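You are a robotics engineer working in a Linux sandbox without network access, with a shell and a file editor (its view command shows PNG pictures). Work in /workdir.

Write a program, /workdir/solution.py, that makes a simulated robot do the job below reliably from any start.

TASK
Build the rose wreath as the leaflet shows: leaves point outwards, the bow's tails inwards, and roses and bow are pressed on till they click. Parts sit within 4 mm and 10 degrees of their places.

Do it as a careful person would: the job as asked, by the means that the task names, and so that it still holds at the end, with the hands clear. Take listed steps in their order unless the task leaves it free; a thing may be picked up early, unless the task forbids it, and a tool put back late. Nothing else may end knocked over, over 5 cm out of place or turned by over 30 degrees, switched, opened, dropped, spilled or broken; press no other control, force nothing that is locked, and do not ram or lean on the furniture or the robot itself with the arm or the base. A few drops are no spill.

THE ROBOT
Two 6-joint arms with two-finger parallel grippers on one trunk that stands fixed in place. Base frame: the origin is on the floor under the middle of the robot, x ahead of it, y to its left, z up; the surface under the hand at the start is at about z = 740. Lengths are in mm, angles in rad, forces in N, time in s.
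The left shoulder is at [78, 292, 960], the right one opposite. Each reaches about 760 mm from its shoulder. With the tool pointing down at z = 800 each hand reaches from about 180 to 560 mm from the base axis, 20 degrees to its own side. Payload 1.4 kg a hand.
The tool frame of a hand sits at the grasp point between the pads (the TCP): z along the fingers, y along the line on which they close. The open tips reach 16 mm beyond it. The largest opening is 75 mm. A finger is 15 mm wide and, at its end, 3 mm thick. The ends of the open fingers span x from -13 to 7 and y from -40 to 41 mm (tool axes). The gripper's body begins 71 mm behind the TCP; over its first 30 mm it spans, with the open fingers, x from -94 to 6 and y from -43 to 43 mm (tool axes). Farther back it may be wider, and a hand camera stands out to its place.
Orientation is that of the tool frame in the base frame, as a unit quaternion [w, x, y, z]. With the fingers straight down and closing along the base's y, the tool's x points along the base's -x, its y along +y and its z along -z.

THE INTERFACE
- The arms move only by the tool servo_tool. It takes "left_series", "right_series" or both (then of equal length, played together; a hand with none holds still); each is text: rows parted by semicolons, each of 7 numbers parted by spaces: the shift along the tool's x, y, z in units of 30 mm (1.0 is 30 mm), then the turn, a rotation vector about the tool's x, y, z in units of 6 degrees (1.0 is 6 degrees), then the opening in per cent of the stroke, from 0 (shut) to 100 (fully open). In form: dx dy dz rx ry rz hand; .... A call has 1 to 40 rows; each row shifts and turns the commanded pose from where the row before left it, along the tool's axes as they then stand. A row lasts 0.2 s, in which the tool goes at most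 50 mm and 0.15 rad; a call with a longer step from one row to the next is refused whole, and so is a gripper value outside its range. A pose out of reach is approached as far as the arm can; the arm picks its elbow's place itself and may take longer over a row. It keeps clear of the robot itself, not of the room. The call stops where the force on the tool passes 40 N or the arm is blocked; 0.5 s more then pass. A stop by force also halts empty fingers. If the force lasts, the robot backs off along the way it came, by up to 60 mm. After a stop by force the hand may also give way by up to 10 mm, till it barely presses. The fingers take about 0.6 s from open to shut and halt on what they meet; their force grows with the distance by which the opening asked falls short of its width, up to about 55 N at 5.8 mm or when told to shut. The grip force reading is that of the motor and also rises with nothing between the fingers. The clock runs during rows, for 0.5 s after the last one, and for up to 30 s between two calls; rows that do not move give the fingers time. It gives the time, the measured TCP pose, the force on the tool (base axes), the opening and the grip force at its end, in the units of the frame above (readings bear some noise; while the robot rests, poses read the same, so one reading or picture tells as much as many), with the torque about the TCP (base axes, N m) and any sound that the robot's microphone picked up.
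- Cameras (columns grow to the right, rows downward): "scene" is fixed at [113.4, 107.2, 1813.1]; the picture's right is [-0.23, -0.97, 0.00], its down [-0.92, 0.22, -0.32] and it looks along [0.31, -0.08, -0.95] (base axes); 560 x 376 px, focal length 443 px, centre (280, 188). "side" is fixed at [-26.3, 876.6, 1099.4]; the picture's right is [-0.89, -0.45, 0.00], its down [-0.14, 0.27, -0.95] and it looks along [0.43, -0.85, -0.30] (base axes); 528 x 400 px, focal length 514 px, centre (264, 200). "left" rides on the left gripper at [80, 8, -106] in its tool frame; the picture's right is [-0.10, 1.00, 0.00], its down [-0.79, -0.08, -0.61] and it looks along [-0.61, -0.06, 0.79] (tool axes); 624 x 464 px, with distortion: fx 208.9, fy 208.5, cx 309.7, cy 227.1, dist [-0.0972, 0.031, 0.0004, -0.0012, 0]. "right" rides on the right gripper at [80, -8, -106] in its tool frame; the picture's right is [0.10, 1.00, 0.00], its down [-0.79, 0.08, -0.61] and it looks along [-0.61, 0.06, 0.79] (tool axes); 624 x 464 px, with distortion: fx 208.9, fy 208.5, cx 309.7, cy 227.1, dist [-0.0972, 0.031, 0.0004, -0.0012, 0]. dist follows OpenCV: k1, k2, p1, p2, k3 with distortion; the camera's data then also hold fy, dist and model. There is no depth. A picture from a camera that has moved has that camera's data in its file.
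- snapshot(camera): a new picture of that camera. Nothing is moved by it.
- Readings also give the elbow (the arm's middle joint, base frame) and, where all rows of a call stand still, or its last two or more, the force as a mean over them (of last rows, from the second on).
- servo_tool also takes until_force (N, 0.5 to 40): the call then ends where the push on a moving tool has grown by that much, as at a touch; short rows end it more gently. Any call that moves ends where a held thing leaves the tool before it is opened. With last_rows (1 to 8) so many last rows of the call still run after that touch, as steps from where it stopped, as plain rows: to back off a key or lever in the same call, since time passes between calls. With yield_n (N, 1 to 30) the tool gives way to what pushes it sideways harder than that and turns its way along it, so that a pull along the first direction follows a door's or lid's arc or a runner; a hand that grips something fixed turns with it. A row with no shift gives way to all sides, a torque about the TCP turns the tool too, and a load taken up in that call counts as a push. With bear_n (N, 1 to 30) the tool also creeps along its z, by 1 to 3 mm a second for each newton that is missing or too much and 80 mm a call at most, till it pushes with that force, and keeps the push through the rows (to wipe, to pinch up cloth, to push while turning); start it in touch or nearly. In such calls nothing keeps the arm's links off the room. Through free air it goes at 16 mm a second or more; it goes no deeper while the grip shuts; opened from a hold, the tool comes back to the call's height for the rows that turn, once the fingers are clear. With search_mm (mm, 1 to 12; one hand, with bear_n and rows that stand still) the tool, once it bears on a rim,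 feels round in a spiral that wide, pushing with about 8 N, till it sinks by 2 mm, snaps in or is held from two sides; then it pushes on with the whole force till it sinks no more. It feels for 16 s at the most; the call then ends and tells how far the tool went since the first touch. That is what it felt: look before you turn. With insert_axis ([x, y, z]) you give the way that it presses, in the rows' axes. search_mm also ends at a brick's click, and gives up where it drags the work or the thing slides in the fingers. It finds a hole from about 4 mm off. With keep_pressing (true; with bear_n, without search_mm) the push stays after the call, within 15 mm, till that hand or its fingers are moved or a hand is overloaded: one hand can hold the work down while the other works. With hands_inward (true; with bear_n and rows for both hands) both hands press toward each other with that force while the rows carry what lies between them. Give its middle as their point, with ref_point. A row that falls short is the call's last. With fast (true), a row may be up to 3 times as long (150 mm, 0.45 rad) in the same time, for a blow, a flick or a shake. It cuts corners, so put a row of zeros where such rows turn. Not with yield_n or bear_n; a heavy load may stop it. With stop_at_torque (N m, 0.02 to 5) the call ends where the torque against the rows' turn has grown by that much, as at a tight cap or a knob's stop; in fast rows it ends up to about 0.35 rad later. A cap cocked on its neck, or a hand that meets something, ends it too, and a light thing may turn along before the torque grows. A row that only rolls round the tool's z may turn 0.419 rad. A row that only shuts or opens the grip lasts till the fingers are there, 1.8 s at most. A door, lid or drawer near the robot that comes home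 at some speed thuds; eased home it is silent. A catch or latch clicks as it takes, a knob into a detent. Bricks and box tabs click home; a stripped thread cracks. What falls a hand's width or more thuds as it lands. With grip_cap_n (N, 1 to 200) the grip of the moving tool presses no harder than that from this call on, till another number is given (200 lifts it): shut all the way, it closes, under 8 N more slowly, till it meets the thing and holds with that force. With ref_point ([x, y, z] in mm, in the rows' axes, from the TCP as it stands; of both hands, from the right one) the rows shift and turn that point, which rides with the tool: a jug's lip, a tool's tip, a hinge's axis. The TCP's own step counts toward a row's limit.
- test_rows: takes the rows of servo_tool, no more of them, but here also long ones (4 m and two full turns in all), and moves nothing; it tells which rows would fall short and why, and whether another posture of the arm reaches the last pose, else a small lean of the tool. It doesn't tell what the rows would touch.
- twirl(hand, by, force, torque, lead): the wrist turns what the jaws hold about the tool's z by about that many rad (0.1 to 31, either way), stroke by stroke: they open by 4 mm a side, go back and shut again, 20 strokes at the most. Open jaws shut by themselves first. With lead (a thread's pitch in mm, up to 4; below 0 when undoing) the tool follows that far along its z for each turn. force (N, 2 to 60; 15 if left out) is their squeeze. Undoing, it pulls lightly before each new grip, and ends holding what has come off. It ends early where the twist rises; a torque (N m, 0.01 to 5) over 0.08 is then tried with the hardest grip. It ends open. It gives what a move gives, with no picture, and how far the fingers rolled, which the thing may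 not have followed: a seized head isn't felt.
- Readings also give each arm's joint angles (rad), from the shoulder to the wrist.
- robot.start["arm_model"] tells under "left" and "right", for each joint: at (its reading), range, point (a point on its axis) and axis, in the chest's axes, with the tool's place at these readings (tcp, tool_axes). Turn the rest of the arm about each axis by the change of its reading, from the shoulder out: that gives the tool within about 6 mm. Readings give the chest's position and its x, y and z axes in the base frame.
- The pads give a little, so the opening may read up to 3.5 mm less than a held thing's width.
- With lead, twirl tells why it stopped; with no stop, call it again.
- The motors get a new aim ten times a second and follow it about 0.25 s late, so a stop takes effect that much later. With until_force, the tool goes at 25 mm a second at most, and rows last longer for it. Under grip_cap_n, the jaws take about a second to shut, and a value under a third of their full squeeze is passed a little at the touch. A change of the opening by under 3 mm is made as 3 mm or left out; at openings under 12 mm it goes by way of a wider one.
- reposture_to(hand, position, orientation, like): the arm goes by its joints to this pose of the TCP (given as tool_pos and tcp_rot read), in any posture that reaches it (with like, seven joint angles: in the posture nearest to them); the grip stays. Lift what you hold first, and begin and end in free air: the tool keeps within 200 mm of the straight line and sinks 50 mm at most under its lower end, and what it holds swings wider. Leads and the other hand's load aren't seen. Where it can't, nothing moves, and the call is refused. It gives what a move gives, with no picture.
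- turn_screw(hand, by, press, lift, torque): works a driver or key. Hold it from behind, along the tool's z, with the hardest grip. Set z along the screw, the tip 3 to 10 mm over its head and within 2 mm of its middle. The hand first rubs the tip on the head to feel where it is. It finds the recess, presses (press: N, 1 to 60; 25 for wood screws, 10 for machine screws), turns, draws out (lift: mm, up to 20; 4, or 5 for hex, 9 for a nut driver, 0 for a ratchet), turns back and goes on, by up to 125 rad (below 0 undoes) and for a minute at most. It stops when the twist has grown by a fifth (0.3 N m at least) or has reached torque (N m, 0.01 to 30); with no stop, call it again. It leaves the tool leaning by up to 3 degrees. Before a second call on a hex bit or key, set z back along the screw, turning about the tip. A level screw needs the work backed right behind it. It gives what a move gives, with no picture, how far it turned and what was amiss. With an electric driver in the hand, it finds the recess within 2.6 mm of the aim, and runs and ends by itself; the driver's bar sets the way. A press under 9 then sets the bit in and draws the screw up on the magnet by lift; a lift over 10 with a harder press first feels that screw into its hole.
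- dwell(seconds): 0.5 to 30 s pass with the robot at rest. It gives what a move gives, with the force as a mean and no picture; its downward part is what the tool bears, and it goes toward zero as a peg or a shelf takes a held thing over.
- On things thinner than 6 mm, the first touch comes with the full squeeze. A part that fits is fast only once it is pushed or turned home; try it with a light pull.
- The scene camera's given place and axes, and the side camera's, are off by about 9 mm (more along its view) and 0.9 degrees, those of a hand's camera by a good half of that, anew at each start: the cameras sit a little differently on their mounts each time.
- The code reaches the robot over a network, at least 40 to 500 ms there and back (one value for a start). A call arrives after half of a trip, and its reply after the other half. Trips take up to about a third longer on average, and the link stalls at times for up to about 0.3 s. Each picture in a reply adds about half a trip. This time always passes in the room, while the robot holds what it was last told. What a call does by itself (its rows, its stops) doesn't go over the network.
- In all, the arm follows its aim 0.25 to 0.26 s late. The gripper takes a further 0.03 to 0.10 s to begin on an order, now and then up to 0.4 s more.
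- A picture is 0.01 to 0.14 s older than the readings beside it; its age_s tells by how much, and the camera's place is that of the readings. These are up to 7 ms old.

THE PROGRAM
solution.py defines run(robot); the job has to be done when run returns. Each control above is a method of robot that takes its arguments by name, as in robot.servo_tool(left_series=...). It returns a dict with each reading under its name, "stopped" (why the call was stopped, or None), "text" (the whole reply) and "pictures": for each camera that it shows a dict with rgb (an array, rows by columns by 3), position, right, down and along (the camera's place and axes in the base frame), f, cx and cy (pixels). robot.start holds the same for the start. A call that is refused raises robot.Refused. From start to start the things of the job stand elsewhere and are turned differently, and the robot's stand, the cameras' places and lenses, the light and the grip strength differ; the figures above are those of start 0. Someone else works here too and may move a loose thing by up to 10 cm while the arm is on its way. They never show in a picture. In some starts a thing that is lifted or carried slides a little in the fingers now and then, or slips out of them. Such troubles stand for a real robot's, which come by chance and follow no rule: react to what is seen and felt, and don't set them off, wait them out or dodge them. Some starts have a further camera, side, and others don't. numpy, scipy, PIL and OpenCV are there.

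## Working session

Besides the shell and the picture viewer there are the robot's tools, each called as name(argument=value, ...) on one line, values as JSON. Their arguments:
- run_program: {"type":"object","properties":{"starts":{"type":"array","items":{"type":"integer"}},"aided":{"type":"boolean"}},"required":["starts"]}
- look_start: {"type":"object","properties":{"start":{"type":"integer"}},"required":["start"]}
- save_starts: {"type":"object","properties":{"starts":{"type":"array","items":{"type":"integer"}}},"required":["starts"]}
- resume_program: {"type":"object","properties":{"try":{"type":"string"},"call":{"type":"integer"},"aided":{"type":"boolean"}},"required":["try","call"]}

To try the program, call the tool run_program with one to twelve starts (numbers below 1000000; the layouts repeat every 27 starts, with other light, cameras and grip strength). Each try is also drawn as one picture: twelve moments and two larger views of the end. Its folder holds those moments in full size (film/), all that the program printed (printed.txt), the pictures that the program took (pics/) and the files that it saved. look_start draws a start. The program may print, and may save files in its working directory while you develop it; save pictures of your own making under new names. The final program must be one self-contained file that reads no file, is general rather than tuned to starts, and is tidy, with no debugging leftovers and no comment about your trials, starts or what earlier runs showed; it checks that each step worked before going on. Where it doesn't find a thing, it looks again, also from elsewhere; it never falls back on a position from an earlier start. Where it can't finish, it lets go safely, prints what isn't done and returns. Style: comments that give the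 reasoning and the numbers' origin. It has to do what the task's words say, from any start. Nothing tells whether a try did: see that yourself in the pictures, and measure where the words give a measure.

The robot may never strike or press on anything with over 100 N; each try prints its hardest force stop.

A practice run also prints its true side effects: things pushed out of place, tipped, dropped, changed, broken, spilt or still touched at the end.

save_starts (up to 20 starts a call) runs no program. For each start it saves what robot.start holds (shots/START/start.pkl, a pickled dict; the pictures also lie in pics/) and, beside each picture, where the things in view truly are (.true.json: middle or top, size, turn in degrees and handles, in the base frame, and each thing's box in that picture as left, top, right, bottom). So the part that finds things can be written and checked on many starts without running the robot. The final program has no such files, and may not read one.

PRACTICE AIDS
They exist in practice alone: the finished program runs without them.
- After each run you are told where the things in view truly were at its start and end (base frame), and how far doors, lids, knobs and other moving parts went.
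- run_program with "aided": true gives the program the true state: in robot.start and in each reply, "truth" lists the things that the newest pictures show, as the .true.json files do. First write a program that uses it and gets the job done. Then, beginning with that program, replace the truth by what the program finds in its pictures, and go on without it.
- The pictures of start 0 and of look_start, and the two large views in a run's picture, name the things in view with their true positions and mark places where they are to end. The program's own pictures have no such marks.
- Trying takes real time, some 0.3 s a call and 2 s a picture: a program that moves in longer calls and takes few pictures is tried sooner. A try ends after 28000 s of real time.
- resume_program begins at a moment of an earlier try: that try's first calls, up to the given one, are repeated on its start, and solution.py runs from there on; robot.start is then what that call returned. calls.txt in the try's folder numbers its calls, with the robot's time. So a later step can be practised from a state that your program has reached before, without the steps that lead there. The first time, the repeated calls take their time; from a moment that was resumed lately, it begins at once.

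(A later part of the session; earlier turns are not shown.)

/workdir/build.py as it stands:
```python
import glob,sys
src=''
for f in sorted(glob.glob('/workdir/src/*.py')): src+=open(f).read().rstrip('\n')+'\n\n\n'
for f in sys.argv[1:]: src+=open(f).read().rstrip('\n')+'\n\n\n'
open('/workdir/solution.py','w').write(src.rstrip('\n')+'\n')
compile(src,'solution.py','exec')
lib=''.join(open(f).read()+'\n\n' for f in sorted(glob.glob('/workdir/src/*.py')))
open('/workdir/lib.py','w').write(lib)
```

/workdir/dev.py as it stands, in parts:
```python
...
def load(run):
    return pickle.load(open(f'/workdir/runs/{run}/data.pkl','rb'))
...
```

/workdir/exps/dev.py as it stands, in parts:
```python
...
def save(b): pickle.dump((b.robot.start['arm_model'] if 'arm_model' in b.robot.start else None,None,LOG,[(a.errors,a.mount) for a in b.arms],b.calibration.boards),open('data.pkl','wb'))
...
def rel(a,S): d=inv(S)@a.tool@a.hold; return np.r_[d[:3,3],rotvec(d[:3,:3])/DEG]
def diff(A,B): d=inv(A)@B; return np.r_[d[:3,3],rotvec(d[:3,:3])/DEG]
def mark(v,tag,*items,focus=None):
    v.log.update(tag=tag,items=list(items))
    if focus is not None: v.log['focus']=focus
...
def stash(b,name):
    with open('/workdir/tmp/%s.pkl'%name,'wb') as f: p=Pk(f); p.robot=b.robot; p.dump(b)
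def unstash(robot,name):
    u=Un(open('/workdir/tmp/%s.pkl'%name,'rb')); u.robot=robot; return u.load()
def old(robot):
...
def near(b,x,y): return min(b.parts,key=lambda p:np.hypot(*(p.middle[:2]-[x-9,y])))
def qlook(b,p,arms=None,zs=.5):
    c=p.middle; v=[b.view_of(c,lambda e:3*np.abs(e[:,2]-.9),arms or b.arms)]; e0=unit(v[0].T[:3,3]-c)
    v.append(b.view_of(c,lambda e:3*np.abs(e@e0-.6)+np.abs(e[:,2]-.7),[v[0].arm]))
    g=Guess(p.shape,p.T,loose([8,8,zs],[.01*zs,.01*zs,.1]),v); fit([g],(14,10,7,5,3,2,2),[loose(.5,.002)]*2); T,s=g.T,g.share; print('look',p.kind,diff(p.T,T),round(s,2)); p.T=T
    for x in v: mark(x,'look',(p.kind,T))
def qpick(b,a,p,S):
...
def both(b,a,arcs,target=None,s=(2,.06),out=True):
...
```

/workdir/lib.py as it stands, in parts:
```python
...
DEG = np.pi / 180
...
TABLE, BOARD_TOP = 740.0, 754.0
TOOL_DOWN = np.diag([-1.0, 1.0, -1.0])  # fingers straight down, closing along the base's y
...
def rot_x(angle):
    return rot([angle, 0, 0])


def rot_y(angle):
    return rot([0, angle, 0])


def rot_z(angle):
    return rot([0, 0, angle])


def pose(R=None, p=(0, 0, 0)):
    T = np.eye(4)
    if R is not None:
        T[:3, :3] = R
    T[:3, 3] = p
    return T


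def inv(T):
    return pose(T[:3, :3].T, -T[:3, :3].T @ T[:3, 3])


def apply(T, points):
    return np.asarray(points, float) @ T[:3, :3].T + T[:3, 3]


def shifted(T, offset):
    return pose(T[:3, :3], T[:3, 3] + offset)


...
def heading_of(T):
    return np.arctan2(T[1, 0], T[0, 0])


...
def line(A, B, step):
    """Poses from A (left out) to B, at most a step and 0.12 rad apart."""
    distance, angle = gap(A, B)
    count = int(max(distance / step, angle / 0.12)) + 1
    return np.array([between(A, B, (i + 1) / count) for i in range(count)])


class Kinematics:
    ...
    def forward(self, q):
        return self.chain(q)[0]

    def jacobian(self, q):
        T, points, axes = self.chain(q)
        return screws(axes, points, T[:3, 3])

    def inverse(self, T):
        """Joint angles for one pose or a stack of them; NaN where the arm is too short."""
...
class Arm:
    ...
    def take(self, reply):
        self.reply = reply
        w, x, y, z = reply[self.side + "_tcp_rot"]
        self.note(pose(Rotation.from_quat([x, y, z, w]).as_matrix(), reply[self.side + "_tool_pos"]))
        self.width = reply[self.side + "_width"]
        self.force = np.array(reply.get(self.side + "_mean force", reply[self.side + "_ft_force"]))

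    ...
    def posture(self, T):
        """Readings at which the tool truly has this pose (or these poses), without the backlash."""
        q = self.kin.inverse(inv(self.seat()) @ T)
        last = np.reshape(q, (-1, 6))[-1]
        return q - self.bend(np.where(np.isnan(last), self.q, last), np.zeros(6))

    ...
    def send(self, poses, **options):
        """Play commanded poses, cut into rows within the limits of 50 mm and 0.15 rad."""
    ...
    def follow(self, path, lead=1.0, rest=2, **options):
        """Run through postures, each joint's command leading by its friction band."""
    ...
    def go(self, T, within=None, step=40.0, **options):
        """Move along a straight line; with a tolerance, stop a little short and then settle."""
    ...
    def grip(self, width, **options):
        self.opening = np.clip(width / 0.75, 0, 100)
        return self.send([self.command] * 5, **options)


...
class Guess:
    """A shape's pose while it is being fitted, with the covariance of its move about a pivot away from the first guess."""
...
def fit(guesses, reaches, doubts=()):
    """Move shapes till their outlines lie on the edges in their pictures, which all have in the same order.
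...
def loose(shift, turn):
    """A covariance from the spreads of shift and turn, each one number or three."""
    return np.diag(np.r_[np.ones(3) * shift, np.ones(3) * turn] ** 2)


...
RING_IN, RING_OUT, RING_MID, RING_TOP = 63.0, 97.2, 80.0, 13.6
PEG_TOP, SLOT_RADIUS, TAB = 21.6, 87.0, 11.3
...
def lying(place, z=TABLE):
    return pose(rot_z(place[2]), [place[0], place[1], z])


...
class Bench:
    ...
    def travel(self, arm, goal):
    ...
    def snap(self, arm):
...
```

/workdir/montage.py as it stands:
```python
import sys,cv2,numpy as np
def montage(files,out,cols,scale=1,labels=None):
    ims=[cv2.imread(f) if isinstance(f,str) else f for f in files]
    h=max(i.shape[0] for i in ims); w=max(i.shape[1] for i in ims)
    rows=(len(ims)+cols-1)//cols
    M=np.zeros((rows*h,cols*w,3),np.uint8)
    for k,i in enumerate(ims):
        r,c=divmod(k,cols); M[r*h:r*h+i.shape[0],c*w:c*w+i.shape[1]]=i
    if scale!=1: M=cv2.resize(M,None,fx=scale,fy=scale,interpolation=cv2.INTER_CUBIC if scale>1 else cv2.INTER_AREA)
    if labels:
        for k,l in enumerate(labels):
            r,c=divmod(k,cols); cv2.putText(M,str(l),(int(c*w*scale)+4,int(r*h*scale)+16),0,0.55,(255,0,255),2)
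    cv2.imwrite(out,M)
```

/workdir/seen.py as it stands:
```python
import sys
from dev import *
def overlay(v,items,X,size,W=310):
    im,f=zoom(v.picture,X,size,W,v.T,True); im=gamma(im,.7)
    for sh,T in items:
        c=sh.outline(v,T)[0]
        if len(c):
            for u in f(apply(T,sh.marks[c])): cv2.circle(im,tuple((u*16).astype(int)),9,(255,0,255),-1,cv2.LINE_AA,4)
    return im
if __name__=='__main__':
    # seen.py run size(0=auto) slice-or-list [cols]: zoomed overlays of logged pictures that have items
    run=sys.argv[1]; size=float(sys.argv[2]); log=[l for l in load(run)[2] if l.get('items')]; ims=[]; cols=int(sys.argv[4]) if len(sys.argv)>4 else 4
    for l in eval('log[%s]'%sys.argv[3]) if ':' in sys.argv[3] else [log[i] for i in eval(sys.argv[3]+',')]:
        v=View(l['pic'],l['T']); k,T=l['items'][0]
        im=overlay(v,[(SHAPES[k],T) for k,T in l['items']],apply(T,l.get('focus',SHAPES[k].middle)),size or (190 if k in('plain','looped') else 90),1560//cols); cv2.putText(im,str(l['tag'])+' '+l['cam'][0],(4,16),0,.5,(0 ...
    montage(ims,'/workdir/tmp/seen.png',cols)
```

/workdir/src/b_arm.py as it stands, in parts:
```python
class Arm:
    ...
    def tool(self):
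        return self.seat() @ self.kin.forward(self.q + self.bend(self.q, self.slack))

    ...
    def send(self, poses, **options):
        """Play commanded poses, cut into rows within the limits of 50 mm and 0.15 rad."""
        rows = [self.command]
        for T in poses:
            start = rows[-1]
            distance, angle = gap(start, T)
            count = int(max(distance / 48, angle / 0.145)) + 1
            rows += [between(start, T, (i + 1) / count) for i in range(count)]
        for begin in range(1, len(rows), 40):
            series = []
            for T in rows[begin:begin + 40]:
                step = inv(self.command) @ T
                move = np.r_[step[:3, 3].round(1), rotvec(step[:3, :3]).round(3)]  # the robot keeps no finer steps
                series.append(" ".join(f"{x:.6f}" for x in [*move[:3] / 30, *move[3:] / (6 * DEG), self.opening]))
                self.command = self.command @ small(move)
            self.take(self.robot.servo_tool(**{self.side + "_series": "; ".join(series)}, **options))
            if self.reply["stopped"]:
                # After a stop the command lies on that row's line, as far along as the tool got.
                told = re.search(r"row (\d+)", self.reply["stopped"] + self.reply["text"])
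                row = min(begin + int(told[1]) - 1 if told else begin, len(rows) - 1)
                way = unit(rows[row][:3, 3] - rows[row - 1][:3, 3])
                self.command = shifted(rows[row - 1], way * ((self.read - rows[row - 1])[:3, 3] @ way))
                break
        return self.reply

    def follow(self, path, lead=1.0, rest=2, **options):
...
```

resume_program(try="025_start0", call=129, aided=true)

```text
start 0: the program ran to its end; ended at 220 s after 9 calls; force stops 0; side effects: none; picture: runs/026_start0/film.png
truly, at the start (base frame, mm): looped wreath arc middle [584.0, 93.0, 751.0], turned -84.0 degrees; plain wreath arc middle [593.0, 306.0, 757.0], turned -77.0 degrees; plain wreath arc middle [460.0, 399.0, 765.0], turned -90.0 degrees; plain wreath arc middle [370.0, 463.0, 765.0], turned -108.0 degrees; leaf sprig middle [457.0, 239.0, 742.0], turned 67.0 degrees; leaf sprig middle [477.0, -160.0, 759.0], turned 0.0 degrees; leaf sprig middle [280.0, -104.0, 749.0], turned 7.0 degrees; leaf sprig middle [616.0, -58.0, 742.0], turned 74.0 degrees; leaf sprig middle [603.0, -300.0, 742.0], turned -58.0 degrees; wreath rose middle [343.0, 71.0, 756.0], turned -41.0 degrees; wreath rose middle [365.0, -329.0, 756.0], turned 51.0 degrees; wreath rose middle [402.0, -160.0, 770.0], turned -90.0 degrees; wreath rose middle [354.0, -253.0, 770.0], turned -13.0 degrees; wreath rose middle [266.0, -32.0, 756.0], turned 49.0 degrees; wreath rose middle [267.0, -286.0, 756.0], turned 55.0 degrees; satin bow middle [298.0, 231.0, 754.0], turned -148.0 degrees
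truly, at the end (base frame, mm): looped wreath arc middle [584.0, 93.0, 751.0], turned -84.0 degrees; plain wreath arc middle [593.0, 306.0, 757.0], turned -77.0 degrees; plain wreath arc middle [461.0, 400.0, 765.0], turned -90.0 degrees; plain wreath arc middle [370.0, 463.0, 765.0], turned -108.0 degrees; leaf sprig middle [457.0, 239.0, 742.0], turned 67.0 degrees; leaf sprig middle [477.0, -160.0, 759.0], turned 0.0 degrees; leaf sprig middle [280.0, -104.0, 749.0], turned 7.0 degrees; leaf sprig middle [616.0, -58.0, 742.0], turned 74.0 degrees; leaf sprig middle [603.0, -300.0, 742.0], turned -58.0 degrees; wreath rose middle [465.0, 370.0, 785.0], turned -40.0 degrees; wreath rose middle [365.0, -329.0, 756.0], turned 51.0 degrees; wreath rose middle [402.0, -160.0, 770.0], turned -90.0 degrees; wreath rose middle [354.0, -253.0, 770.0], turned -13.0 degrees; wreath rose middle [266.0, -32.0, 756.0], turned 49.0 degrees; wreath rose middle [267.0, -286.0, 756.0], turned 55.0 degrees; satin bow middle [298.0, 231.0, 754.0], turned -148.0 degrees
10 [ 1.3  1.   0.3  1.9  0.8 -0.1] [-0.7 -0.9 10.2] 1.6 None  []
14 [ 1.5  2.  -1.3  2.2  0.9  0. ] [-1.5 -0.9 12.3] 1.6 None  []
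18 [ 1.4  2.8 -1.8  2.8  0.8  0. ] [-2.6 -1.5 16.2] 1.6 None  []
24 [ 1.6  3.3 -3.1  3.   0.9 -0. ] [-4.1 -2.6 21.4] 1.7 None  []
30 [ 1.8  3.8 -4.3  3.7  0.8 -0.2] [-5.9 -3.9 26.5] 1.6 None  []
[ 2.   4.1 -4.2  3.8  0.9 -0.2] [-6.9 -4.2 28.7]
[ 1.6  3.   1.7  4.2  1.  -0.3] [-0.2 -0.1  0.3]
```

```bash
cd /workdir && tail -n 2 runs/026_start0/calls.txt | cut -c1-100; ls runs/026_start0; cat > exps/e20.py <<'EOF'
def odd(r): return [l for l in r['text'].split('\n') if not l.startswith(('left','right','chest','clock'))]
def run(robot):
    b=unstash(robot,'s3'); L,R=b.arms; arc,p=b.first,b.p; a=L
    S=arc.T@b.S; a.opening=0
    r=robot.dwell(seconds=.5); a.take(r); R.take(r); a.command=a.read; a.load=None; p.T=S
    a.grip(0); v=b.snap(R); mark(v,'rest',(p.kind,S),(arc.kind,arc.T))
    T=pose(rot_z(heading_of(a.tool)+np.pi)@TOOL_DOWN,S[:3,3]+[0,0,16+32]); a.go(T,.8); print(diff(T,a.tool))
    for f in (5,10,14,18,24,30):
        t=a.reply['clock']; r=a.send([a.command]*5,bear_n=f); print(f,diff(T,a.tool),a.force,round(r['clock']-t,1),r['stopped'],odd(r))
        v=b.snap(R); mark(v,f,(p.kind,S),(arc.kind,arc.T))
        if 'click' in r['text']: break
    a.command=a.read; a.go(shifted(a.tool,[0,0,40]),step=10); v=b.snap(R); mark(v,'end',(p.kind,S),(arc.kind,arc.T)); save(b)
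EOF
python3 build.py exps/dev.py exps/e20.py
```

```text
137 218.1 s servo_tool
138 220.1 s servo_tool
calls.txt
film
film.png
printed.txt
solution.py
```

resume_program(try="026_start0", call=138, aided=true)

```text
start 0: the program ran to its end; ended at 253 s after 28 calls; force stops 0; side effects: wreath arc2 is still touched; wreath rose0 is still touched; picture: runs/027_start0/film.png
truly, at the start (base frame, mm): looped wreath arc middle [584.0, 93.0, 751.0], turned -84.0 degrees; plain wreath arc middle [593.0, 306.0, 757.0], turned -77.0 degrees; plain wreath arc middle [460.0, 399.0, 765.0], turned -90.0 degrees; plain wreath arc middle [370.0, 463.0, 765.0], turned -108.0 degrees; leaf sprig middle [457.0, 239.0, 742.0], turned 67.0 degrees; leaf sprig middle [477.0, -160.0, 759.0], turned 0.0 degrees; leaf sprig middle [280.0, -104.0, 749.0], turned 7.0 degrees; leaf sprig middle [616.0, -58.0, 742.0], turned 74.0 degrees; leaf sprig middle [603.0, -300.0, 742.0], turned -58.0 degrees; wreath rose middle [343.0, 71.0, 756.0], turned -41.0 degrees; wreath rose middle [365.0, -329.0, 756.0], turned 51.0 degrees; wreath rose middle [402.0, -160.0, 770.0], turned -90.0 degrees; wreath rose middle [354.0, -253.0, 770.0], turned -13.0 degrees; wreath rose middle [266.0, -32.0, 756.0], turned 49.0 degrees; wreath rose middle [267.0, -286.0, 756.0], turned 55.0 degrees; satin bow middle [298.0, 231.0, 754.0], turned -148.0 degrees
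truly, at the end (base frame, mm): looped wreath arc middle [584.0, 93.0, 751.0], turned -84.0 degrees; plain wreath arc middle [593.0, 306.0, 757.0], turned -77.0 degrees; plain wreath arc middle [453.0, 399.0, 765.0], turned -74.0 degrees; plain wreath arc middle [370.0, 463.0, 765.0], turned -108.0 degrees; leaf sprig middle [457.0, 239.0, 742.0], turned 67.0 degrees; leaf sprig middle [477.0, -160.0, 759.0], turned 0.0 degrees; leaf sprig middle [280.0, -104.0, 749.0], turned 7.0 degrees; leaf sprig middle [616.0, -58.0, 742.0], turned 74.0 degrees; leaf sprig middle [603.0, -300.0, 742.0], turned -58.0 degrees; wreath rose middle [481.0, 372.0, 792.0], turned -39.0 degrees; wreath rose middle [365.0, -329.0, 756.0], turned 51.0 degrees; wreath rose middle [402.0, -160.0, 770.0], turned -90.0 degrees; wreath rose middle [354.0, -253.0, 770.0], turned -13.0 degrees; wreath rose middle [266.0, -32.0, 756.0], turned 49.0 degrees; wreath rose middle [267.0, -286.0, 756.0], turned 55.0 degrees; satin bow middle [298.0, 231.0, 754.0], turned -148.0 degrees
[ 0.1 -0.6  0.4  0.  -0.1 -0.2]
5 [ 0.8  8.9  0.9 -2.2  0.1 -0.1] [ 0.7  0.1 -0.8] 1.6 None []
10 [ 1.2 16.7 12.8 -3.7  0.2 -0.1] [ 0.3 -0.   1.9] 1.9 None []
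14 [ 1.2 17.7 33.  -3.4  0.2 -0.1] [-0.3 -0.2  3.9] 1.9 None []
18 [ 3.  17.5 35.  -3.1  1.4  0.1] [-3.9 -1.6 13.2] 1.8 None []
24 [ 3.3 17.9 36.3 -2.7  1.9  0.1] [-8.  -3.  20.4] 1.9 None []
30 [ 3.6 18.4 37.5 -2.3  2.6  0.2] [-8.5 -4.1 26.2] 1.8 None []
```

```bash
cd /workdir && python3 seen.py 027_start0 100 0:8 4
```

```text
(no output)
```

View /workdir/tmp/seen.png

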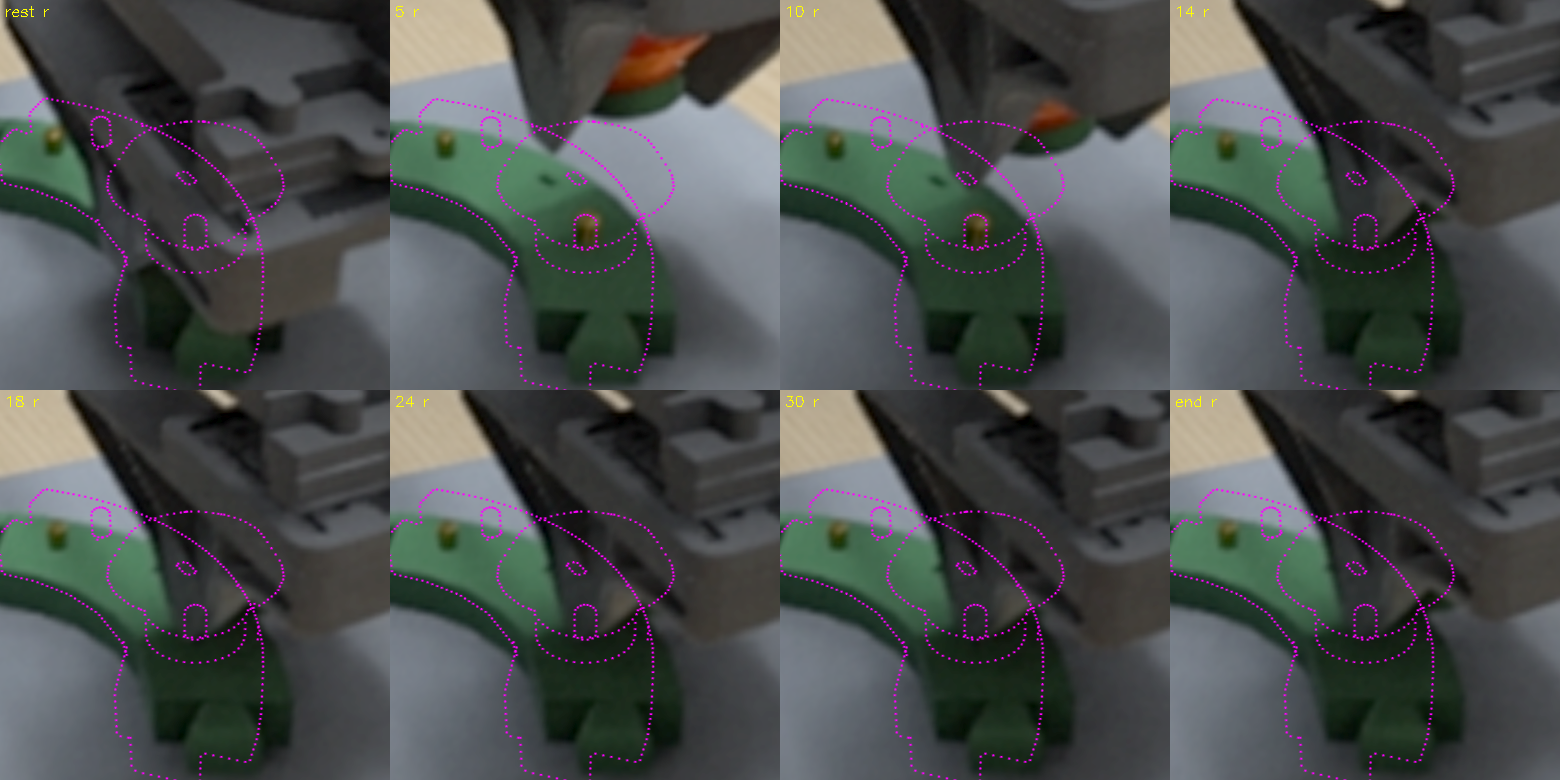

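```bash
cd /workdir && cat > exps/e19.py <<'EOF'
def odd(r): return [l for l in r['text'].split('\n') if not l.startswith(('left','right','chest','clock'))]
def run(robot):
    b=unstash(robot,'s3'); L,R=b.arms; arc,p=b.first,b.p; a=L
    S=lambda:arc.T@b.S
    def show(tag):
        r=a.reply; print(tag,rel(a,S()),a.force,a.width,r['stopped'],odd(r)); v=b.snap(R); mark(v,tag,(p.kind,S()),(arc.kind,arc.T))
    r=robot.dwell(seconds=.5); a.take(r); R.take(r); a.command=shifted(a.read,[0,0,-8]); show('begin')
    a.send([a.command]*10,bear_n=25); show('bear')
    r=robot.dwell(seconds=1); a.take(r); show('dwell')
    a.send([a.command]*5); show('plain')
    for k in range(3):
        a.send([shifted(a.command,[0,0,10])]*4); show('up10')
    a.grip(60); show('open'); a.grip(60); show('open2'); save(b)
EOF
python3 build.py exps/dev.py exps/e19.py
```

```text
(no output)
```

resume_program(try="025_start0", call=129, aided=true)

```text
start 0: the program ran to its end; ended at 223 s after 18 calls; force stops 0; side effects: none; picture: runs/028_start0/film.png
truly, at the start (base frame, mm): looped wreath arc middle [584.0, 93.0, 751.0], turned -84.0 degrees; plain wreath arc middle [593.0, 306.0, 757.0], turned -77.0 degrees; plain wreath arc middle [460.0, 399.0, 765.0], turned -90.0 degrees; plain wreath arc middle [370.0, 463.0, 765.0], turned -108.0 degrees; leaf sprig middle [457.0, 239.0, 742.0], turned 67.0 degrees; leaf sprig middle [477.0, -160.0, 759.0], turned 0.0 degrees; leaf sprig middle [280.0, -104.0, 749.0], turned 7.0 degrees; leaf sprig middle [616.0, -58.0, 742.0], turned 74.0 degrees; leaf sprig middle [603.0, -300.0, 742.0], turned -58.0 degrees; wreath rose middle [343.0, 71.0, 756.0], turned -41.0 degrees; wreath rose middle [365.0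, -329.0, 756.0], turned 51.0 degrees; wreath rose middle [402.0, -160.0, 770.0], turned -90.0 degrees; wreath rose middle [354.0, -253.0, 770.0], turned -13.0 degrees; wreath rose middle [266.0, -32.0, 756.0], turned 49.0 degrees; wreath rose middle [267.0, -286.0, 756.0], turned 55.0 degrees; satin bow middle [298.0, 231.0, 754.0], turned -148.0 degrees
truly, at the end (base frame, mm): looped wreath arc middle [584.0, 93.0, 751.0], turned -84.0 degrees; plain wreath arc middle [593.0, 306.0, 757.0], turned -77.0 degrees; plain wreath arc middle [462.0, 400.0, 765.0], turned -90.0 degrees; plain wreath arc middle [370.0, 463.0, 765.0], turned -108.0 degrees; leaf sprig middle [457.0, 239.0, 742.0], turned 67.0 degrees; leaf sprig middle [477.0, -160.0, 759.0], turned 0.0 degrees; leaf sprig middle [280.0, -104.0, 749.0], turned 7.0 degrees; leaf sprig middle [616.0, -58.0, 742.0], turned 74.0 degrees; leaf sprig middle [603.0, -300.0, 742.0], turned -58.0 degrees; wreath rose middle [466.0, 370.0, 784.0], turned -42.0 degrees; wreath rose middle [365.0, -329.0, 756.0], turned 51.0 degrees; wreath rose middle [402.0, -160.0, 770.0], turned -90.0 degrees; wreath rose middle [354.0, -253.0, 770.0], turned -13.0 degrees; wreath rose middle [266.0, -32.0, 756.0], turned 49.0 degrees; wreath rose middle [267.0, -286.0, 756.0], turned 55.0 degrees; satin bow middle [298.0, 231.0, 754.0], turned -148.0 degrees
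begin [ 1.4  0.8  0.7  1.8  0.8 -0.1] [-0.2 -0.4  9.9] 41.6 None []
bear [ 1.7  3.  -3.2  3.   0.8 -0. ] [-4.  -2.  19.2] 41.6 None ['heard: snap']
dwell [ 1.9  3.4 -3.2  3.2  0.8 -0. ] [-6.2 -3.3 25.1] 41.6 None []
plain [ 2.2  3.7 -3.3  3.4  0.8 -0. ] [-6.  -2.9 24.7] 41.6 None []
up10 [ 2.1  4.  -3.   3.5  0.7 -0. ] [-3.7 -2.6 21.8] 41.6 None []
up10 [ 2.   3.8 -2.7  3.5  0.7 -0.1] [-1.7 -1.9 16.9] 41.6 None []
up10 [ 2.4  3.9 -2.   3.5  0.7 -0.1] [ 0.4 -1.6 12.8] 41.6 None []
open [ 2.7  3.7 -0.   3.8  0.6 -0.1] [-0.1  0.1  0.4] 59.6 None []
open2 [ 2.7  3.7 -0.   3.8  0.6 -0.1] [ 0.1 -0.1 -0. ] 59.6 None []
```

```bash
cd /workdir && cat > exps/e21.py <<'EOF'
def odd(r): return [l for l in r['text'].split('\n') if not l.startswith(('left','right','chest','clock'))]
def run(robot):
    b=unstash(robot,'s3'); L,R=b.arms; arc,p=b.first,b.p; a=L
    S=lambda:arc.T@b.S; off=(0,0)
    a.go(shifted(S(),[*off,11])@inv(a.hold),.8); vs=both(b,L,[arc],s=(.5,.01),out=False); a.go(shifted(S(),[*off,10])@inv(a.hold),.7)
    r=a.go(shifted(S(),[*off,2])@inv(a.hold),step=2); print('in',rel(a,S()))
    q0=a.q; J=a.kin.jacobian(q0); KP=np.array([80,80,80,20,10,10.])
    for f in (4,8,12,16,20,24,28):
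        tau=J.T@np.r_[0,0,-f,0,0,0]/1000
        r=a.send([a.kin.forward(q0+tau/KP)]*5); w=np.r_[a.force,np.array(r['left_ft_torque'])*1000]
        e=(a.kin.inverse(a.command)-a.q)*1000; t=-a.kin.jacobian(a.q).T@w
        print(f,rel(a,S()),a.force,'e',e.round(),'tau',t.round(),odd(r),r.get('heard'))
        if odd(r): break
    r=a.send([a.kin.forward(q0)]*5); print('rest',rel(a,S()),a.force)
    a.grip(60); print(rel(a,S()),a.force); a.go(shifted(a.tool,[0,0,40]),step=10); print(rel(a,S()),a.force)
EOF
python3 build.py exps/dev.py exps/e21.py
```

```text
(no output)
```

resume_program(try="024_start0", call=60, aided=true)

```text
start 0: the program ran to its end; ended at 157 s after 21 calls; force stops 0; side effects: none; picture: runs/029_start0/film.png
truly, at the start (base frame, mm): looped wreath arc middle [584.0, 93.0, 751.0], turned -84.0 degrees; plain wreath arc middle [593.0, 306.0, 757.0], turned -77.0 degrees; plain wreath arc middle [460.0, 399.0, 765.0], turned -90.0 degrees; plain wreath arc middle [370.0, 463.0, 765.0], turned -108.0 degrees; leaf sprig middle [457.0, 239.0, 742.0], turned 67.0 degrees; leaf sprig middle [477.0, -160.0, 759.0], turned 0.0 degrees; leaf sprig middle [280.0, -104.0, 749.0], turned 7.0 degrees; leaf sprig middle [616.0, -58.0, 742.0], turned 74.0 degrees; leaf sprig middle [603.0, -300.0, 742.0], turned -58.0 degrees; wreath rose middle [343.0, 71.0, 756.0], turned -41.0 degrees; wreath rose middle [365.0, -329.0, 756.0], turned 51.0 degrees; wreath rose middle [402.0, -160.0, 770.0], turned -90.0 degrees; wreath rose middle [354.0, -253.0, 770.0], turned -13.0 degrees; wreath rose middle [266.0, -32.0, 756.0], turned 49.0 degrees; wreath rose middle [267.0, -286.0, 756.0], turned 55.0 degrees; satin bow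 middle [298.0, 231.0, 754.0], turned -148.0 degrees
truly, at the end (base frame, mm): looped wreath arc middle [584.0, 93.0, 751.0], turned -84.0 degrees; plain wreath arc middle [593.0, 306.0, 757.0], turned -77.0 degrees; plain wreath arc middle [459.0, 399.0, 765.0], turned -91.0 degrees; plain wreath arc middle [370.0, 463.0, 765.0], turned -108.0 degrees; leaf sprig middle [457.0, 239.0, 742.0], turned 67.0 degrees; leaf sprig middle [477.0, -160.0, 759.0], turned 0.0 degrees; leaf sprig middle [280.0, -104.0, 749.0], turned 7.0 degrees; leaf sprig middle [616.0, -58.0, 742.0], turned 74.0 degrees; leaf sprig middle [603.0, -300.0, 742.0], turned -58.0 degrees; wreath rose middle [463.0, 369.0, 784.0], turned -42.0 degrees; wreath rose middle [365.0, -329.0, 756.0], turned 51.0 degrees; wreath rose middle [402.0, -160.0, 770.0], turned -90.0 degrees; wreath rose middle [354.0, -253.0, 770.0], turned -13.0 degrees; wreath rose middle [266.0, -32.0, 756.0], turned 49.0 degrees; wreath rose middle [267.0, -286.0, 756.0], turned 55.0 degrees; satin bow middle [298.0, 231.0, 754.0], turned -148.0 degrees
in [-1.2  0.6  1.2 -0.   0.6 -0.1]
4 [-1.4  0.3  1.2 -0.1  0.7 -0.1] [-2.7 -0.   4.6] e [  1.  18.  13.  -2. -17.   1.] tau [ 204. 1390.   77. -559. -189. -146.] [] None
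8 [-1.5 -0.2  0.3 -0.3  0.7 -0.1] [ 0.6 -0.1  7.1] e [  2.  36.  23.   4. -33.   3.] tau [ -54. 2783. 1739.  148. -276.    3.] [] None
12 [-2.2 -0.5 -0.9 -0.4  0.9 -0.1] [ 0.9 -0.1  9.9] e [  3.  53.  34.   5. -50.   2.] tau [ -57. 3939. 2489.  256. -369.    6.] [] None
16 [-3.  -0.4 -2.1 -0.4  0.9 -0.1] [ 1.7  0.2 14.6] e [  4.  72.  39.  13. -71.   3.] tau [  -3. 5752. 3714.  392. -679.   50.] [] None
20 [-3.  -0.6 -3.4 -0.4  1.  -0.2] [ 0.8  0.2 17.8] e [  3.  88.  51.  16. -90.   5.] tau [  41. 6761. 3993.  121. -539.   17.] ['heard: snap'] snap
rest [-1.9  0.1 -0.8 -0.2  0.7 -0.2] [-0.6 -0.5  3. ]
[-2.   0.1 -0.8 -0.2  0.7 -0.2] [-1.4 -0.3  0.8]
[-4.4 -0.2 35.  -0.3  1.6 -0.3] [-0.3 -0.  -2.6]
```

```bash
cd /workdir && cat > exps/e22.py <<'EOF'
def run(robot):
    b=old(robot); L,R=b.arms; arc=near(b,460,399); qlook(b,arc,[L]); arc.T=lying([*arc.T[:2,3],heading_of(arc.T)],BOARD_TOP)
    p=near(b,457,239); qlook(b,p,[L],2); S=arc.T@pose(None,[87,0,RING_TOP]); S=qpick(b,L,p,S)
    b.travel(L,shifted(S,[0,0,25])@inv(L.hold)); b.first,b.p,b.S=arc,p,inv(arc.T)@S
    both(b,L,[arc],S[:3,3]+[0,0,20],s=(3,.15)); both(b,L,[arc]); print(L.hold.round(2))
    stash(b,'s4'); save(b)
EOF
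python3 build.py exps/dev.py exps/e22.py
```

```text
(no output)
```

resume_program(try="013_start0", call=37, aided=true)

```text
start 0: the program crashed; ended at 111 s after 15 calls; force stops 0; side effects: none; picture: runs/030_start0/film.png
truly, at the start (base frame, mm): looped wreath arc middle [584.0, 93.0, 751.0], turned -84.0 degrees; plain wreath arc middle [593.0, 306.0, 757.0], turned -77.0 degrees; plain wreath arc middle [460.0, 399.0, 765.0], turned -90.0 degrees; plain wreath arc middle [370.0, 463.0, 765.0], turned -108.0 degrees; leaf sprig middle [457.0, 239.0, 742.0], turned 67.0 degrees; leaf sprig middle [477.0, -160.0, 759.0], turned 0.0 degrees; leaf sprig middle [280.0, -104.0, 749.0], turned 7.0 degrees; leaf sprig middle [616.0, -58.0, 742.0], turned 74.0 degrees; leaf sprig middle [603.0, -300.0, 742.0], turned -58.0 degrees; wreath rose middle [343.0, 71.0, 756.0], turned -41.0 degrees; wreath rose middle [365.0, -329.0, 756.0], turned 51.0 degrees; wreath rose middle [402.0, -160.0, 770.0], turned -90.0 degrees; wreath rose middle [354.0, -253.0, 770.0], turned -13.0 degrees; wreath rose middle [266.0, -32.0, 756.0], turned 49.0 degrees; wreath rose middle [267.0, -286.0, 756.0], turned 55.0 degrees; satin bow middle [298.0, 231.0, 754.0], turned -148.0 degrees
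truly, at the end (base frame, mm): looped wreath arc middle [584.0, 93.0, 751.0], turned -84.0 degrees; plain wreath arc middle [593.0, 306.0, 757.0], turned -77.0 degrees; plain wreath arc middle [460.0, 399.0, 765.0], turned -90.0 degrees; plain wreath arc middle [370.0, 463.0, 765.0], turned -108.0 degrees; leaf sprig middle [466.0, 255.0, 749.0], turned 95.0 degrees; leaf sprig middle [477.0, -160.0, 759.0], turned 0.0 degrees; leaf sprig middle [280.0, -104.0, 749.0], turned 7.0 degrees; leaf sprig middle [616.0, -58.0, 742.0], turned 74.0 degrees; leaf sprig middle [603.0, -300.0, 742.0], turned -58.0 degrees; wreath rose middle [343.0, 71.0, 756.0], turned -41.0 degrees; wreath rose middle [365.0, -329.0, 756.0], turned 51.0 degrees; wreath rose middle [402.0, -160.0, 770.0], turned -90.0 degrees; wreath rose middle [354.0, -253.0, 770.0], turned -13.0 degrees; wreath rose middle [266.0, -32.0, 756.0], turned 49.0 degrees; wreath rose middle [267.0, -286.0, 756.0], turned 55.0 degrees; satin bow middle [298.0, 231.0, 754.0], turned -148.0 degrees
look plain [ 3.8  0.9  0.2  0.  -0.  -0.2] 0.89
look leaf [ 1.   1.4 -0.4  0.2 -0.6 -0.3] 0.74
grasp 0.035801775493191634 0.15224099159240723 0.05 [20.9  0.  24.7]
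pre 0.88
width 36.4
Traceback (most recent call last):
  File "solution.py", line 1277, in run
    b.travel(L,shifted(S,[0,0,25])@inv(L.hold)); b.first,b.p,b.S=arc,p,inv(arc.T)@S
    ~~~~~~~~^^^^^^^^^^^^^^^^^^^^^^^^^^^^^^^^^^^
  File "solution.py", line 1145, in travel
    raise Trouble("the %s arm was stopped: %s" % (arm.side, arm.reply["stopped"]))
<run_path>.Trouble: the left arm was stopped: stopped in row 4 (left hand): the held thing left the tool; the commanded pose is now the measured one
```

View /workdir/runs/030_start0/film.png

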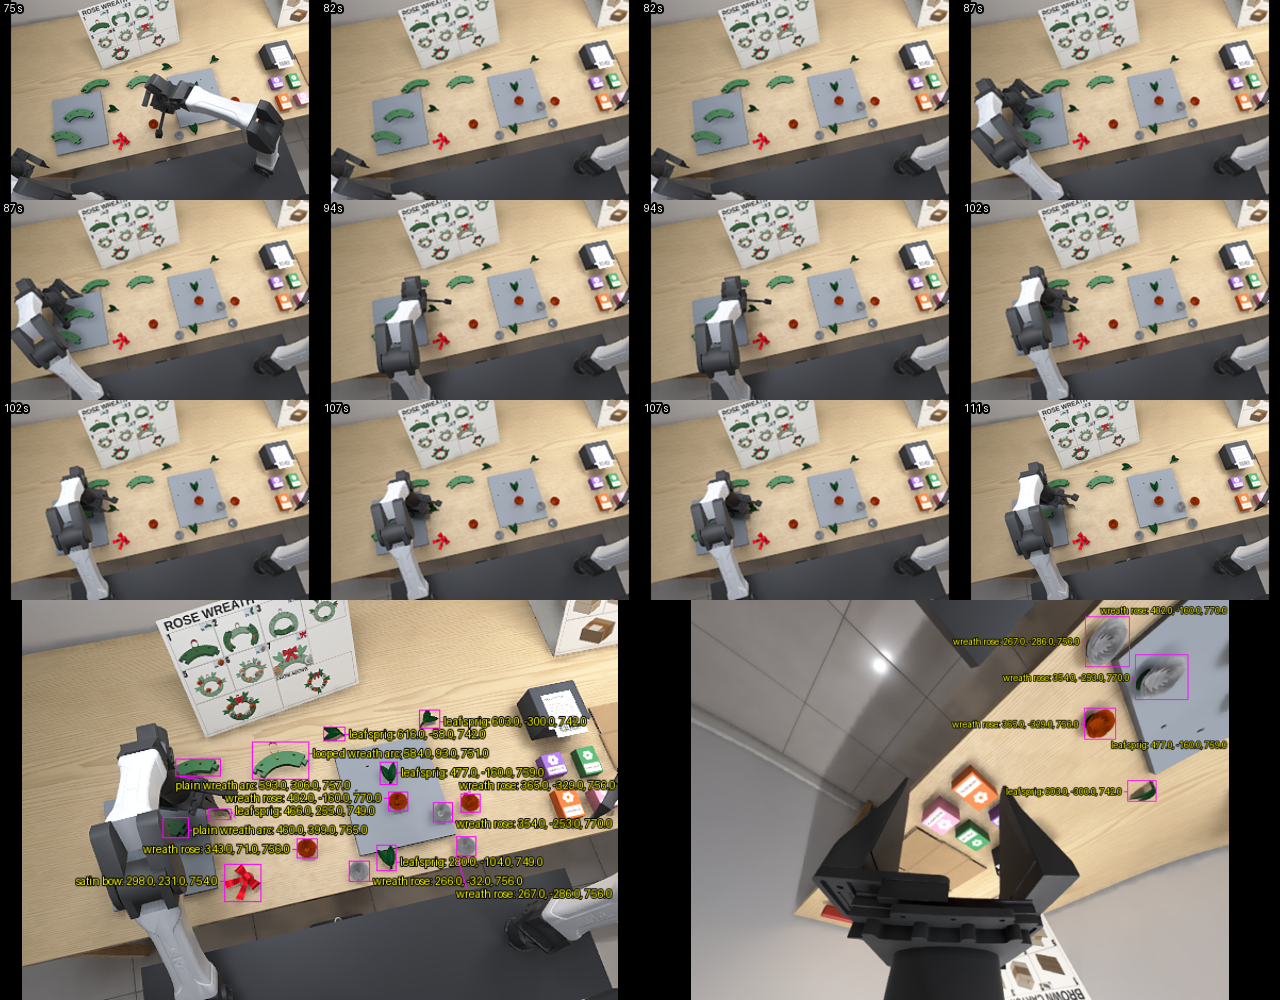

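```bash
cd /workdir && tail -n 8 runs/030_start0/calls.txt; ls runs/030_start0/*; cat exps/e11.py | head -30
```

```text
45 98.3 s snapshot
46 102.0 s servo_tool
47 102.1 s snapshot
48 104.2 s servo_tool
49 105.7 s servo_tool
50 107.5 s servo_tool
51 109.3 s servo_tool
52 111.1 s servo_tool
runs/030_start0/calls.txt
runs/030_start0/film.png
runs/030_start0/printed.txt
runs/030_start0/solution.py

runs/030_start0/film:
00_75s.png
01_82s.png
02_82s.png
03_87s.png
04_87s.png
05_94s.png
06_94s.png
07_102s.png
08_102s.png
09_107s.png
10_107s.png
11_111s.png

runs/030_start0/pics:
053_left.json
053_left.png
055_left.json
055_left.png
058_left.json
058_left.png
060_left.json
060_left.png
063_left.json
063_left.png
def run(robot):
    log=[]; arms,cal,more=unstash(robot,'s0'); truth=more['truth']; L,R=arms
    # table touch
    a=L; T=pose(TOOL_DOWN,[420,100,775]); travel(a,T); a.grip(20); a.go(T,1)
    for k in range(2):
        r=a.go(shifted(T,[0,0,-30]),step=2,until_force=4); print(r['text'][:r['text'].find('clock')][:300],r['stopped'],'tool',a.tool[:3,3],'cmd-read',(a.command-a.read)[:3,3],a.force)
        a.command=a.read; a.send([shifted(a.read,[0,0,20])]*4); print('  up',(a.kin.inverse(a.command)-a.q)*1000); a.go(T,1)
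    a.grip(75)
    def probe(a,P,list_,cap=3):
        for name,R_,p,w in list_:
            T=P@pose(R_,p); a.grip(w); a.go(shifted(T,[0,0,45])); r=a.go(T,1,step=10); f=a.force.copy()
            a.opening=0; a.send([a.command]*10,grip_cap_n=cap); print(' ',name,'at',apply(inv(P),a.tool[:3,3]),'stop',r['stopped'],'f',f,'width',a.width,a.reply[a.side+'_grip_force'])
            pic(robot,a,log,name); a.grip(w,grip_cap_n=200); a.go(shifted(T,[0,0,45]))
    P,s=locate(robot,L,cal,log,'orange',from_truth(nearest(truth,343,71),'orange')); P=pose(None,P[:3,3]); print('rose',P[:3,3],s)
    travel(L,P@pose(TOOL_DOWN,[0,0,80]))
    probe(L,P,[('rose%d'%z,TOOL_DOWN,[0,0,z],70) for z in(42,37,32,22)])
    P,s=locate(robot,L,cal,log,'bow',from_truth(nearest(truth,298,231),'bow')); print('bow',P[:3,3],heading_of(P)/DEG,s)
    for name,yaw,zs,w in(('loops',0,(36,26),75),('knot',np.pi/2,(38,33),45)):
        Rr=max((rot_z(yaw+k)@TOOL_DOWN for k in(0,np.pi)),key=lambda Rr:L.room(P@pose(Rr,[0,0,30])))
        travel(L,P@pose(Rr,[0,0,80])); probe(L,P,[('%s%d'%(name,z),Rr,[0,0,z],w) for z in zs])
    park(L)
    P,s=locate(robot,R,cal,log,'leaf',from_truth(nearest(truth,477,-160),'leaf')); P=pose(rot_z(heading_of(P)),P[:3,3]); print('leaf',P[:3,3],heading_of(P)/DEG,s)
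    Rr=rot_y(-.3)@TOOL_DOWN; print(R.room(P@pose(Rr,[0,0,30])))
    travel(R,P@pose(TOOL_DOWN,[0,0,80]))
    probe(R,P,[('leaf%d'%x,TOOL_DOWN,[x,0,18],55) for x in(-6,-2,2,8,20)])
    save(robot,arms,cal,log)
```

```bash
cd /workdir && python3 - <<'EOF'
import re
s=open('src/b_arm.py').read()
s=s.replace('''                self.command = shifted(rows[row - 1], way * ((self.read - rows[row - 1])[:3, 3] @ way))
''','''                self.command = shifted(rows[row - 1], way * ((self.read - rows[row - 1])[:3, 3] @ way))
                if "now the measured one" in self.reply["stopped"]:
                    self.command = self.read
''')
open('src/b_arm.py','w').write(s)
EOF
cat > exps/e22.py <<'EOF'
def own(b,a,tag):
    v=b.snap(a); g=Guess(a.load.shape,a.tool@a.hold,loose(2,.1),[v]); fit([g],(8,5,3,2,2)); c=pose(None,[24,0,17.3]); print(' ',tag,diff(a.hold@c,inv(a.tool)@g.T@c),round(g.share,2),a.width,a.reply['stopped']); mark(v,tag,('leaf',g.T))
def run(robot):
    b=old(robot); L,R=b.arms; arc=near(b,460,399); qlook(b,arc,[L]); arc.T=lying([*arc.T[:2,3],heading_of(arc.T)],BOARD_TOP)
    p=near(b,457,239); qlook(b,p,[L],2); S=arc.T@pose(None,[87,0,RING_TOP]); S=qpick(b,L,p,S)
    for k in range(3): own(b,L,'wait'); L.send([L.command]*8)
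    try:
        b.travel(L,shifted(S,[0,0,25])@inv(L.hold)); b.first,b.p,b.S=arc,p,inv(arc.T)@S; own(b,L,'there')
        both(b,L,[arc],S[:3,3]+[0,0,20],s=(3,.15)); both(b,L,[arc]); print(L.hold.round(2))
        stash(b,'s4')
    except Trouble as e: print(e)
    save(b)
EOF
python3 build.py exps/dev.py exps/e22.py
```

```text
(no output)
```

resume_program(try="013_start0", call=37, aided=true)

```text
start 0: the program ran to its end; ended at 130 s after 29 calls; force stops 0; side effects: wreath sprig0 is still touched; picture: runs/031_start0/film.png
truly, at the start (base frame, mm): looped wreath arc middle [584.0, 93.0, 751.0], turned -84.0 degrees; plain wreath arc middle [593.0, 306.0, 757.0], turned -77.0 degrees; plain wreath arc middle [460.0, 399.0, 765.0], turned -90.0 degrees; plain wreath arc middle [370.0, 463.0, 765.0], turned -108.0 degrees; leaf sprig middle [457.0, 239.0, 742.0], turned 67.0 degrees; leaf sprig middle [477.0, -160.0, 759.0], turned 0.0 degrees; leaf sprig middle [280.0, -104.0, 749.0], turned 7.0 degrees; leaf sprig middle [616.0, -58.0, 742.0], turned 74.0 degrees; leaf sprig middle [603.0, -300.0, 742.0], turned -58.0 degrees; wreath rose middle [343.0, 71.0, 756.0], turned -41.0 degrees; wreath rose middle [365.0, -329.0, 756.0], turned 51.0 degrees; wreath rose middle [402.0, -160.0, 770.0], turned -90.0 degrees; wreath rose middle [354.0, -253.0, 770.0], turned -13.0 degrees; wreath rose middle [266.0, -32.0, 756.0], turned 49.0 degrees; wreath rose middle [267.0, -286.0, 756.0], turned 55.0 degrees; satin bow middle [298.0, 231.0, 754.0], turned -148.0 degrees
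truly, at the end (base frame, mm): looped wreath arc middle [584.0, 93.0, 751.0], turned -84.0 degrees; plain wreath arc middle [593.0, 306.0, 757.0], turned -77.0 degrees; plain wreath arc middle [460.0, 399.0, 765.0], turned -90.0 degrees; plain wreath arc middle [370.0, 463.0, 765.0], turned -108.0 degrees; leaf sprig middle [494.0, 398.0, 794.0], turned 0.0 degrees; leaf sprig middle [477.0, -160.0, 759.0], turned 0.0 degrees; leaf sprig middle [280.0, -104.0, 749.0], turned 7.0 degrees; leaf sprig middle [616.0, -58.0, 742.0], turned 74.0 degrees; leaf sprig middle [603.0, -300.0, 742.0], turned -58.0 degrees; wreath rose middle [343.0, 71.0, 756.0], turned -41.0 degrees; wreath rose middle [365.0, -329.0, 756.0], turned 51.0 degrees; wreath rose middle [402.0, -160.0, 770.0], turned -90.0 degrees; wreath rose middle [354.0, -253.0, 770.0], turned -13.0 degrees; wreath rose middle [266.0, -32.0, 756.0], turned 49.0 degrees; wreath rose middle [267.0, -286.0, 756.0], turned 55.0 degrees; satin bow middle [298.0, 231.0, 754.0], turned -148.0 degrees
look plain [ 3.9  1.1  0.2  0.  -0.  -0.1] 0.88
look leaf [ 1.2  1.3  0.7  0.6 -0.   0.1] 0.76
grasp 0.10876029753763228 0.06814837455749512 0.05 [21.9  0.  25. ]
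pre 0.88
width 36.4
  wait [-0.1 -0.1 -0.5 -1.3 -1.2  0.2] 0.88 36.4 None
  wait [-0.1 -0.1 -0.5 -1.3 -1.   0.2] 0.88 36.4 None
  wait [-0.1 -0.1 -0.5 -1.3 -1.   0.2] 0.89 36.4 None
  there [-0.2 -0.1 -0.6 -0.7 -0.3  0.4] 0.72 36.4 None
  inhand [-0.6 -0.  -0.3 -1.1  0.1  0.2] [88. 61.] cam [-0.6  0.9  0.4]
  arc [ 2.   0.1  0.5  0.   0.  -0.2] [586. 276.] [652. 311.]
  inhand [-0.3 -0.2  0.3 -0.5  0.4 -0.2] [88. 65.] cam [-0.6  0.1  0. ]
  arc [ 0.2 -0.1  0.1 -0.   0.  -0. ] [589. 283.] [646. 308.]
[[-1.   0.  -0.3 29.1]
 [ 0.   1.   0.  -0.6]
 [ 0.3  0.  -1.  18. ]
 [ 0.   0.   0.   1. ]]
```

```bash
cd /workdir && tail -n 1 runs/031_start0/calls.txt; cat > exps/e23.py <<'EOF'
def run(robot):
    b=unstash(robot,'s4'); L,R=b.arms; arc,p=b.first,b.p; a=L
    S=lambda:arc.T@b.S; c=np.array([-1.2,-2.95,-TAB])
    def at(x,y,z,t): 
        Rr=rot_y(-t*DEG)@rot_x(t*DEG); return S()@pose(Rr,np.array([x-1.75,y-3.55,z])-Rr@c)@inv(a.hold)
    def where(): return apply(inv(S())@a.tool@a.hold,c)+[1.75,3.55,0]
    for k,(u,v) in enumerate(((0,0),(0,0),(1.2,0),(-1.2,0),(0,1.5),(0,-1.5))):
        a.go(at(2+u,3+v,4,14),.8); vs=both(b,L,[arc],s=(.7,.03),out=False); a.go(at(2+u,3+v,1.5,14),.7); w0=where()
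        a.follow(a.posture(np.array([*line(a.tool,at(.5+u,1+v,-1.5,14),1.5),*line(at(.5+u,1+v,-1.5,14),at(-1+u,-1+v,-3,14),1.5)]))); w1=where(); f=a.force
        h=a.hold; vs+=both(b,L,[arc],s=(.7,.05),out=False); w2=where(); print((u,v),w0,w1,f,w2,'piv',diff(h,a.hold)[3:])
        for x in vs: x.log['focus']=[0,0,-8]
        a.go(shifted(a.tool,[0,0,8]),step=3); both(b,L,[arc],s=(1,.05),out=False)
    save(b)
EOF
python3 build.py exps/dev.py exps/e23.py
```

```text
66 130.1 s snapshot
```

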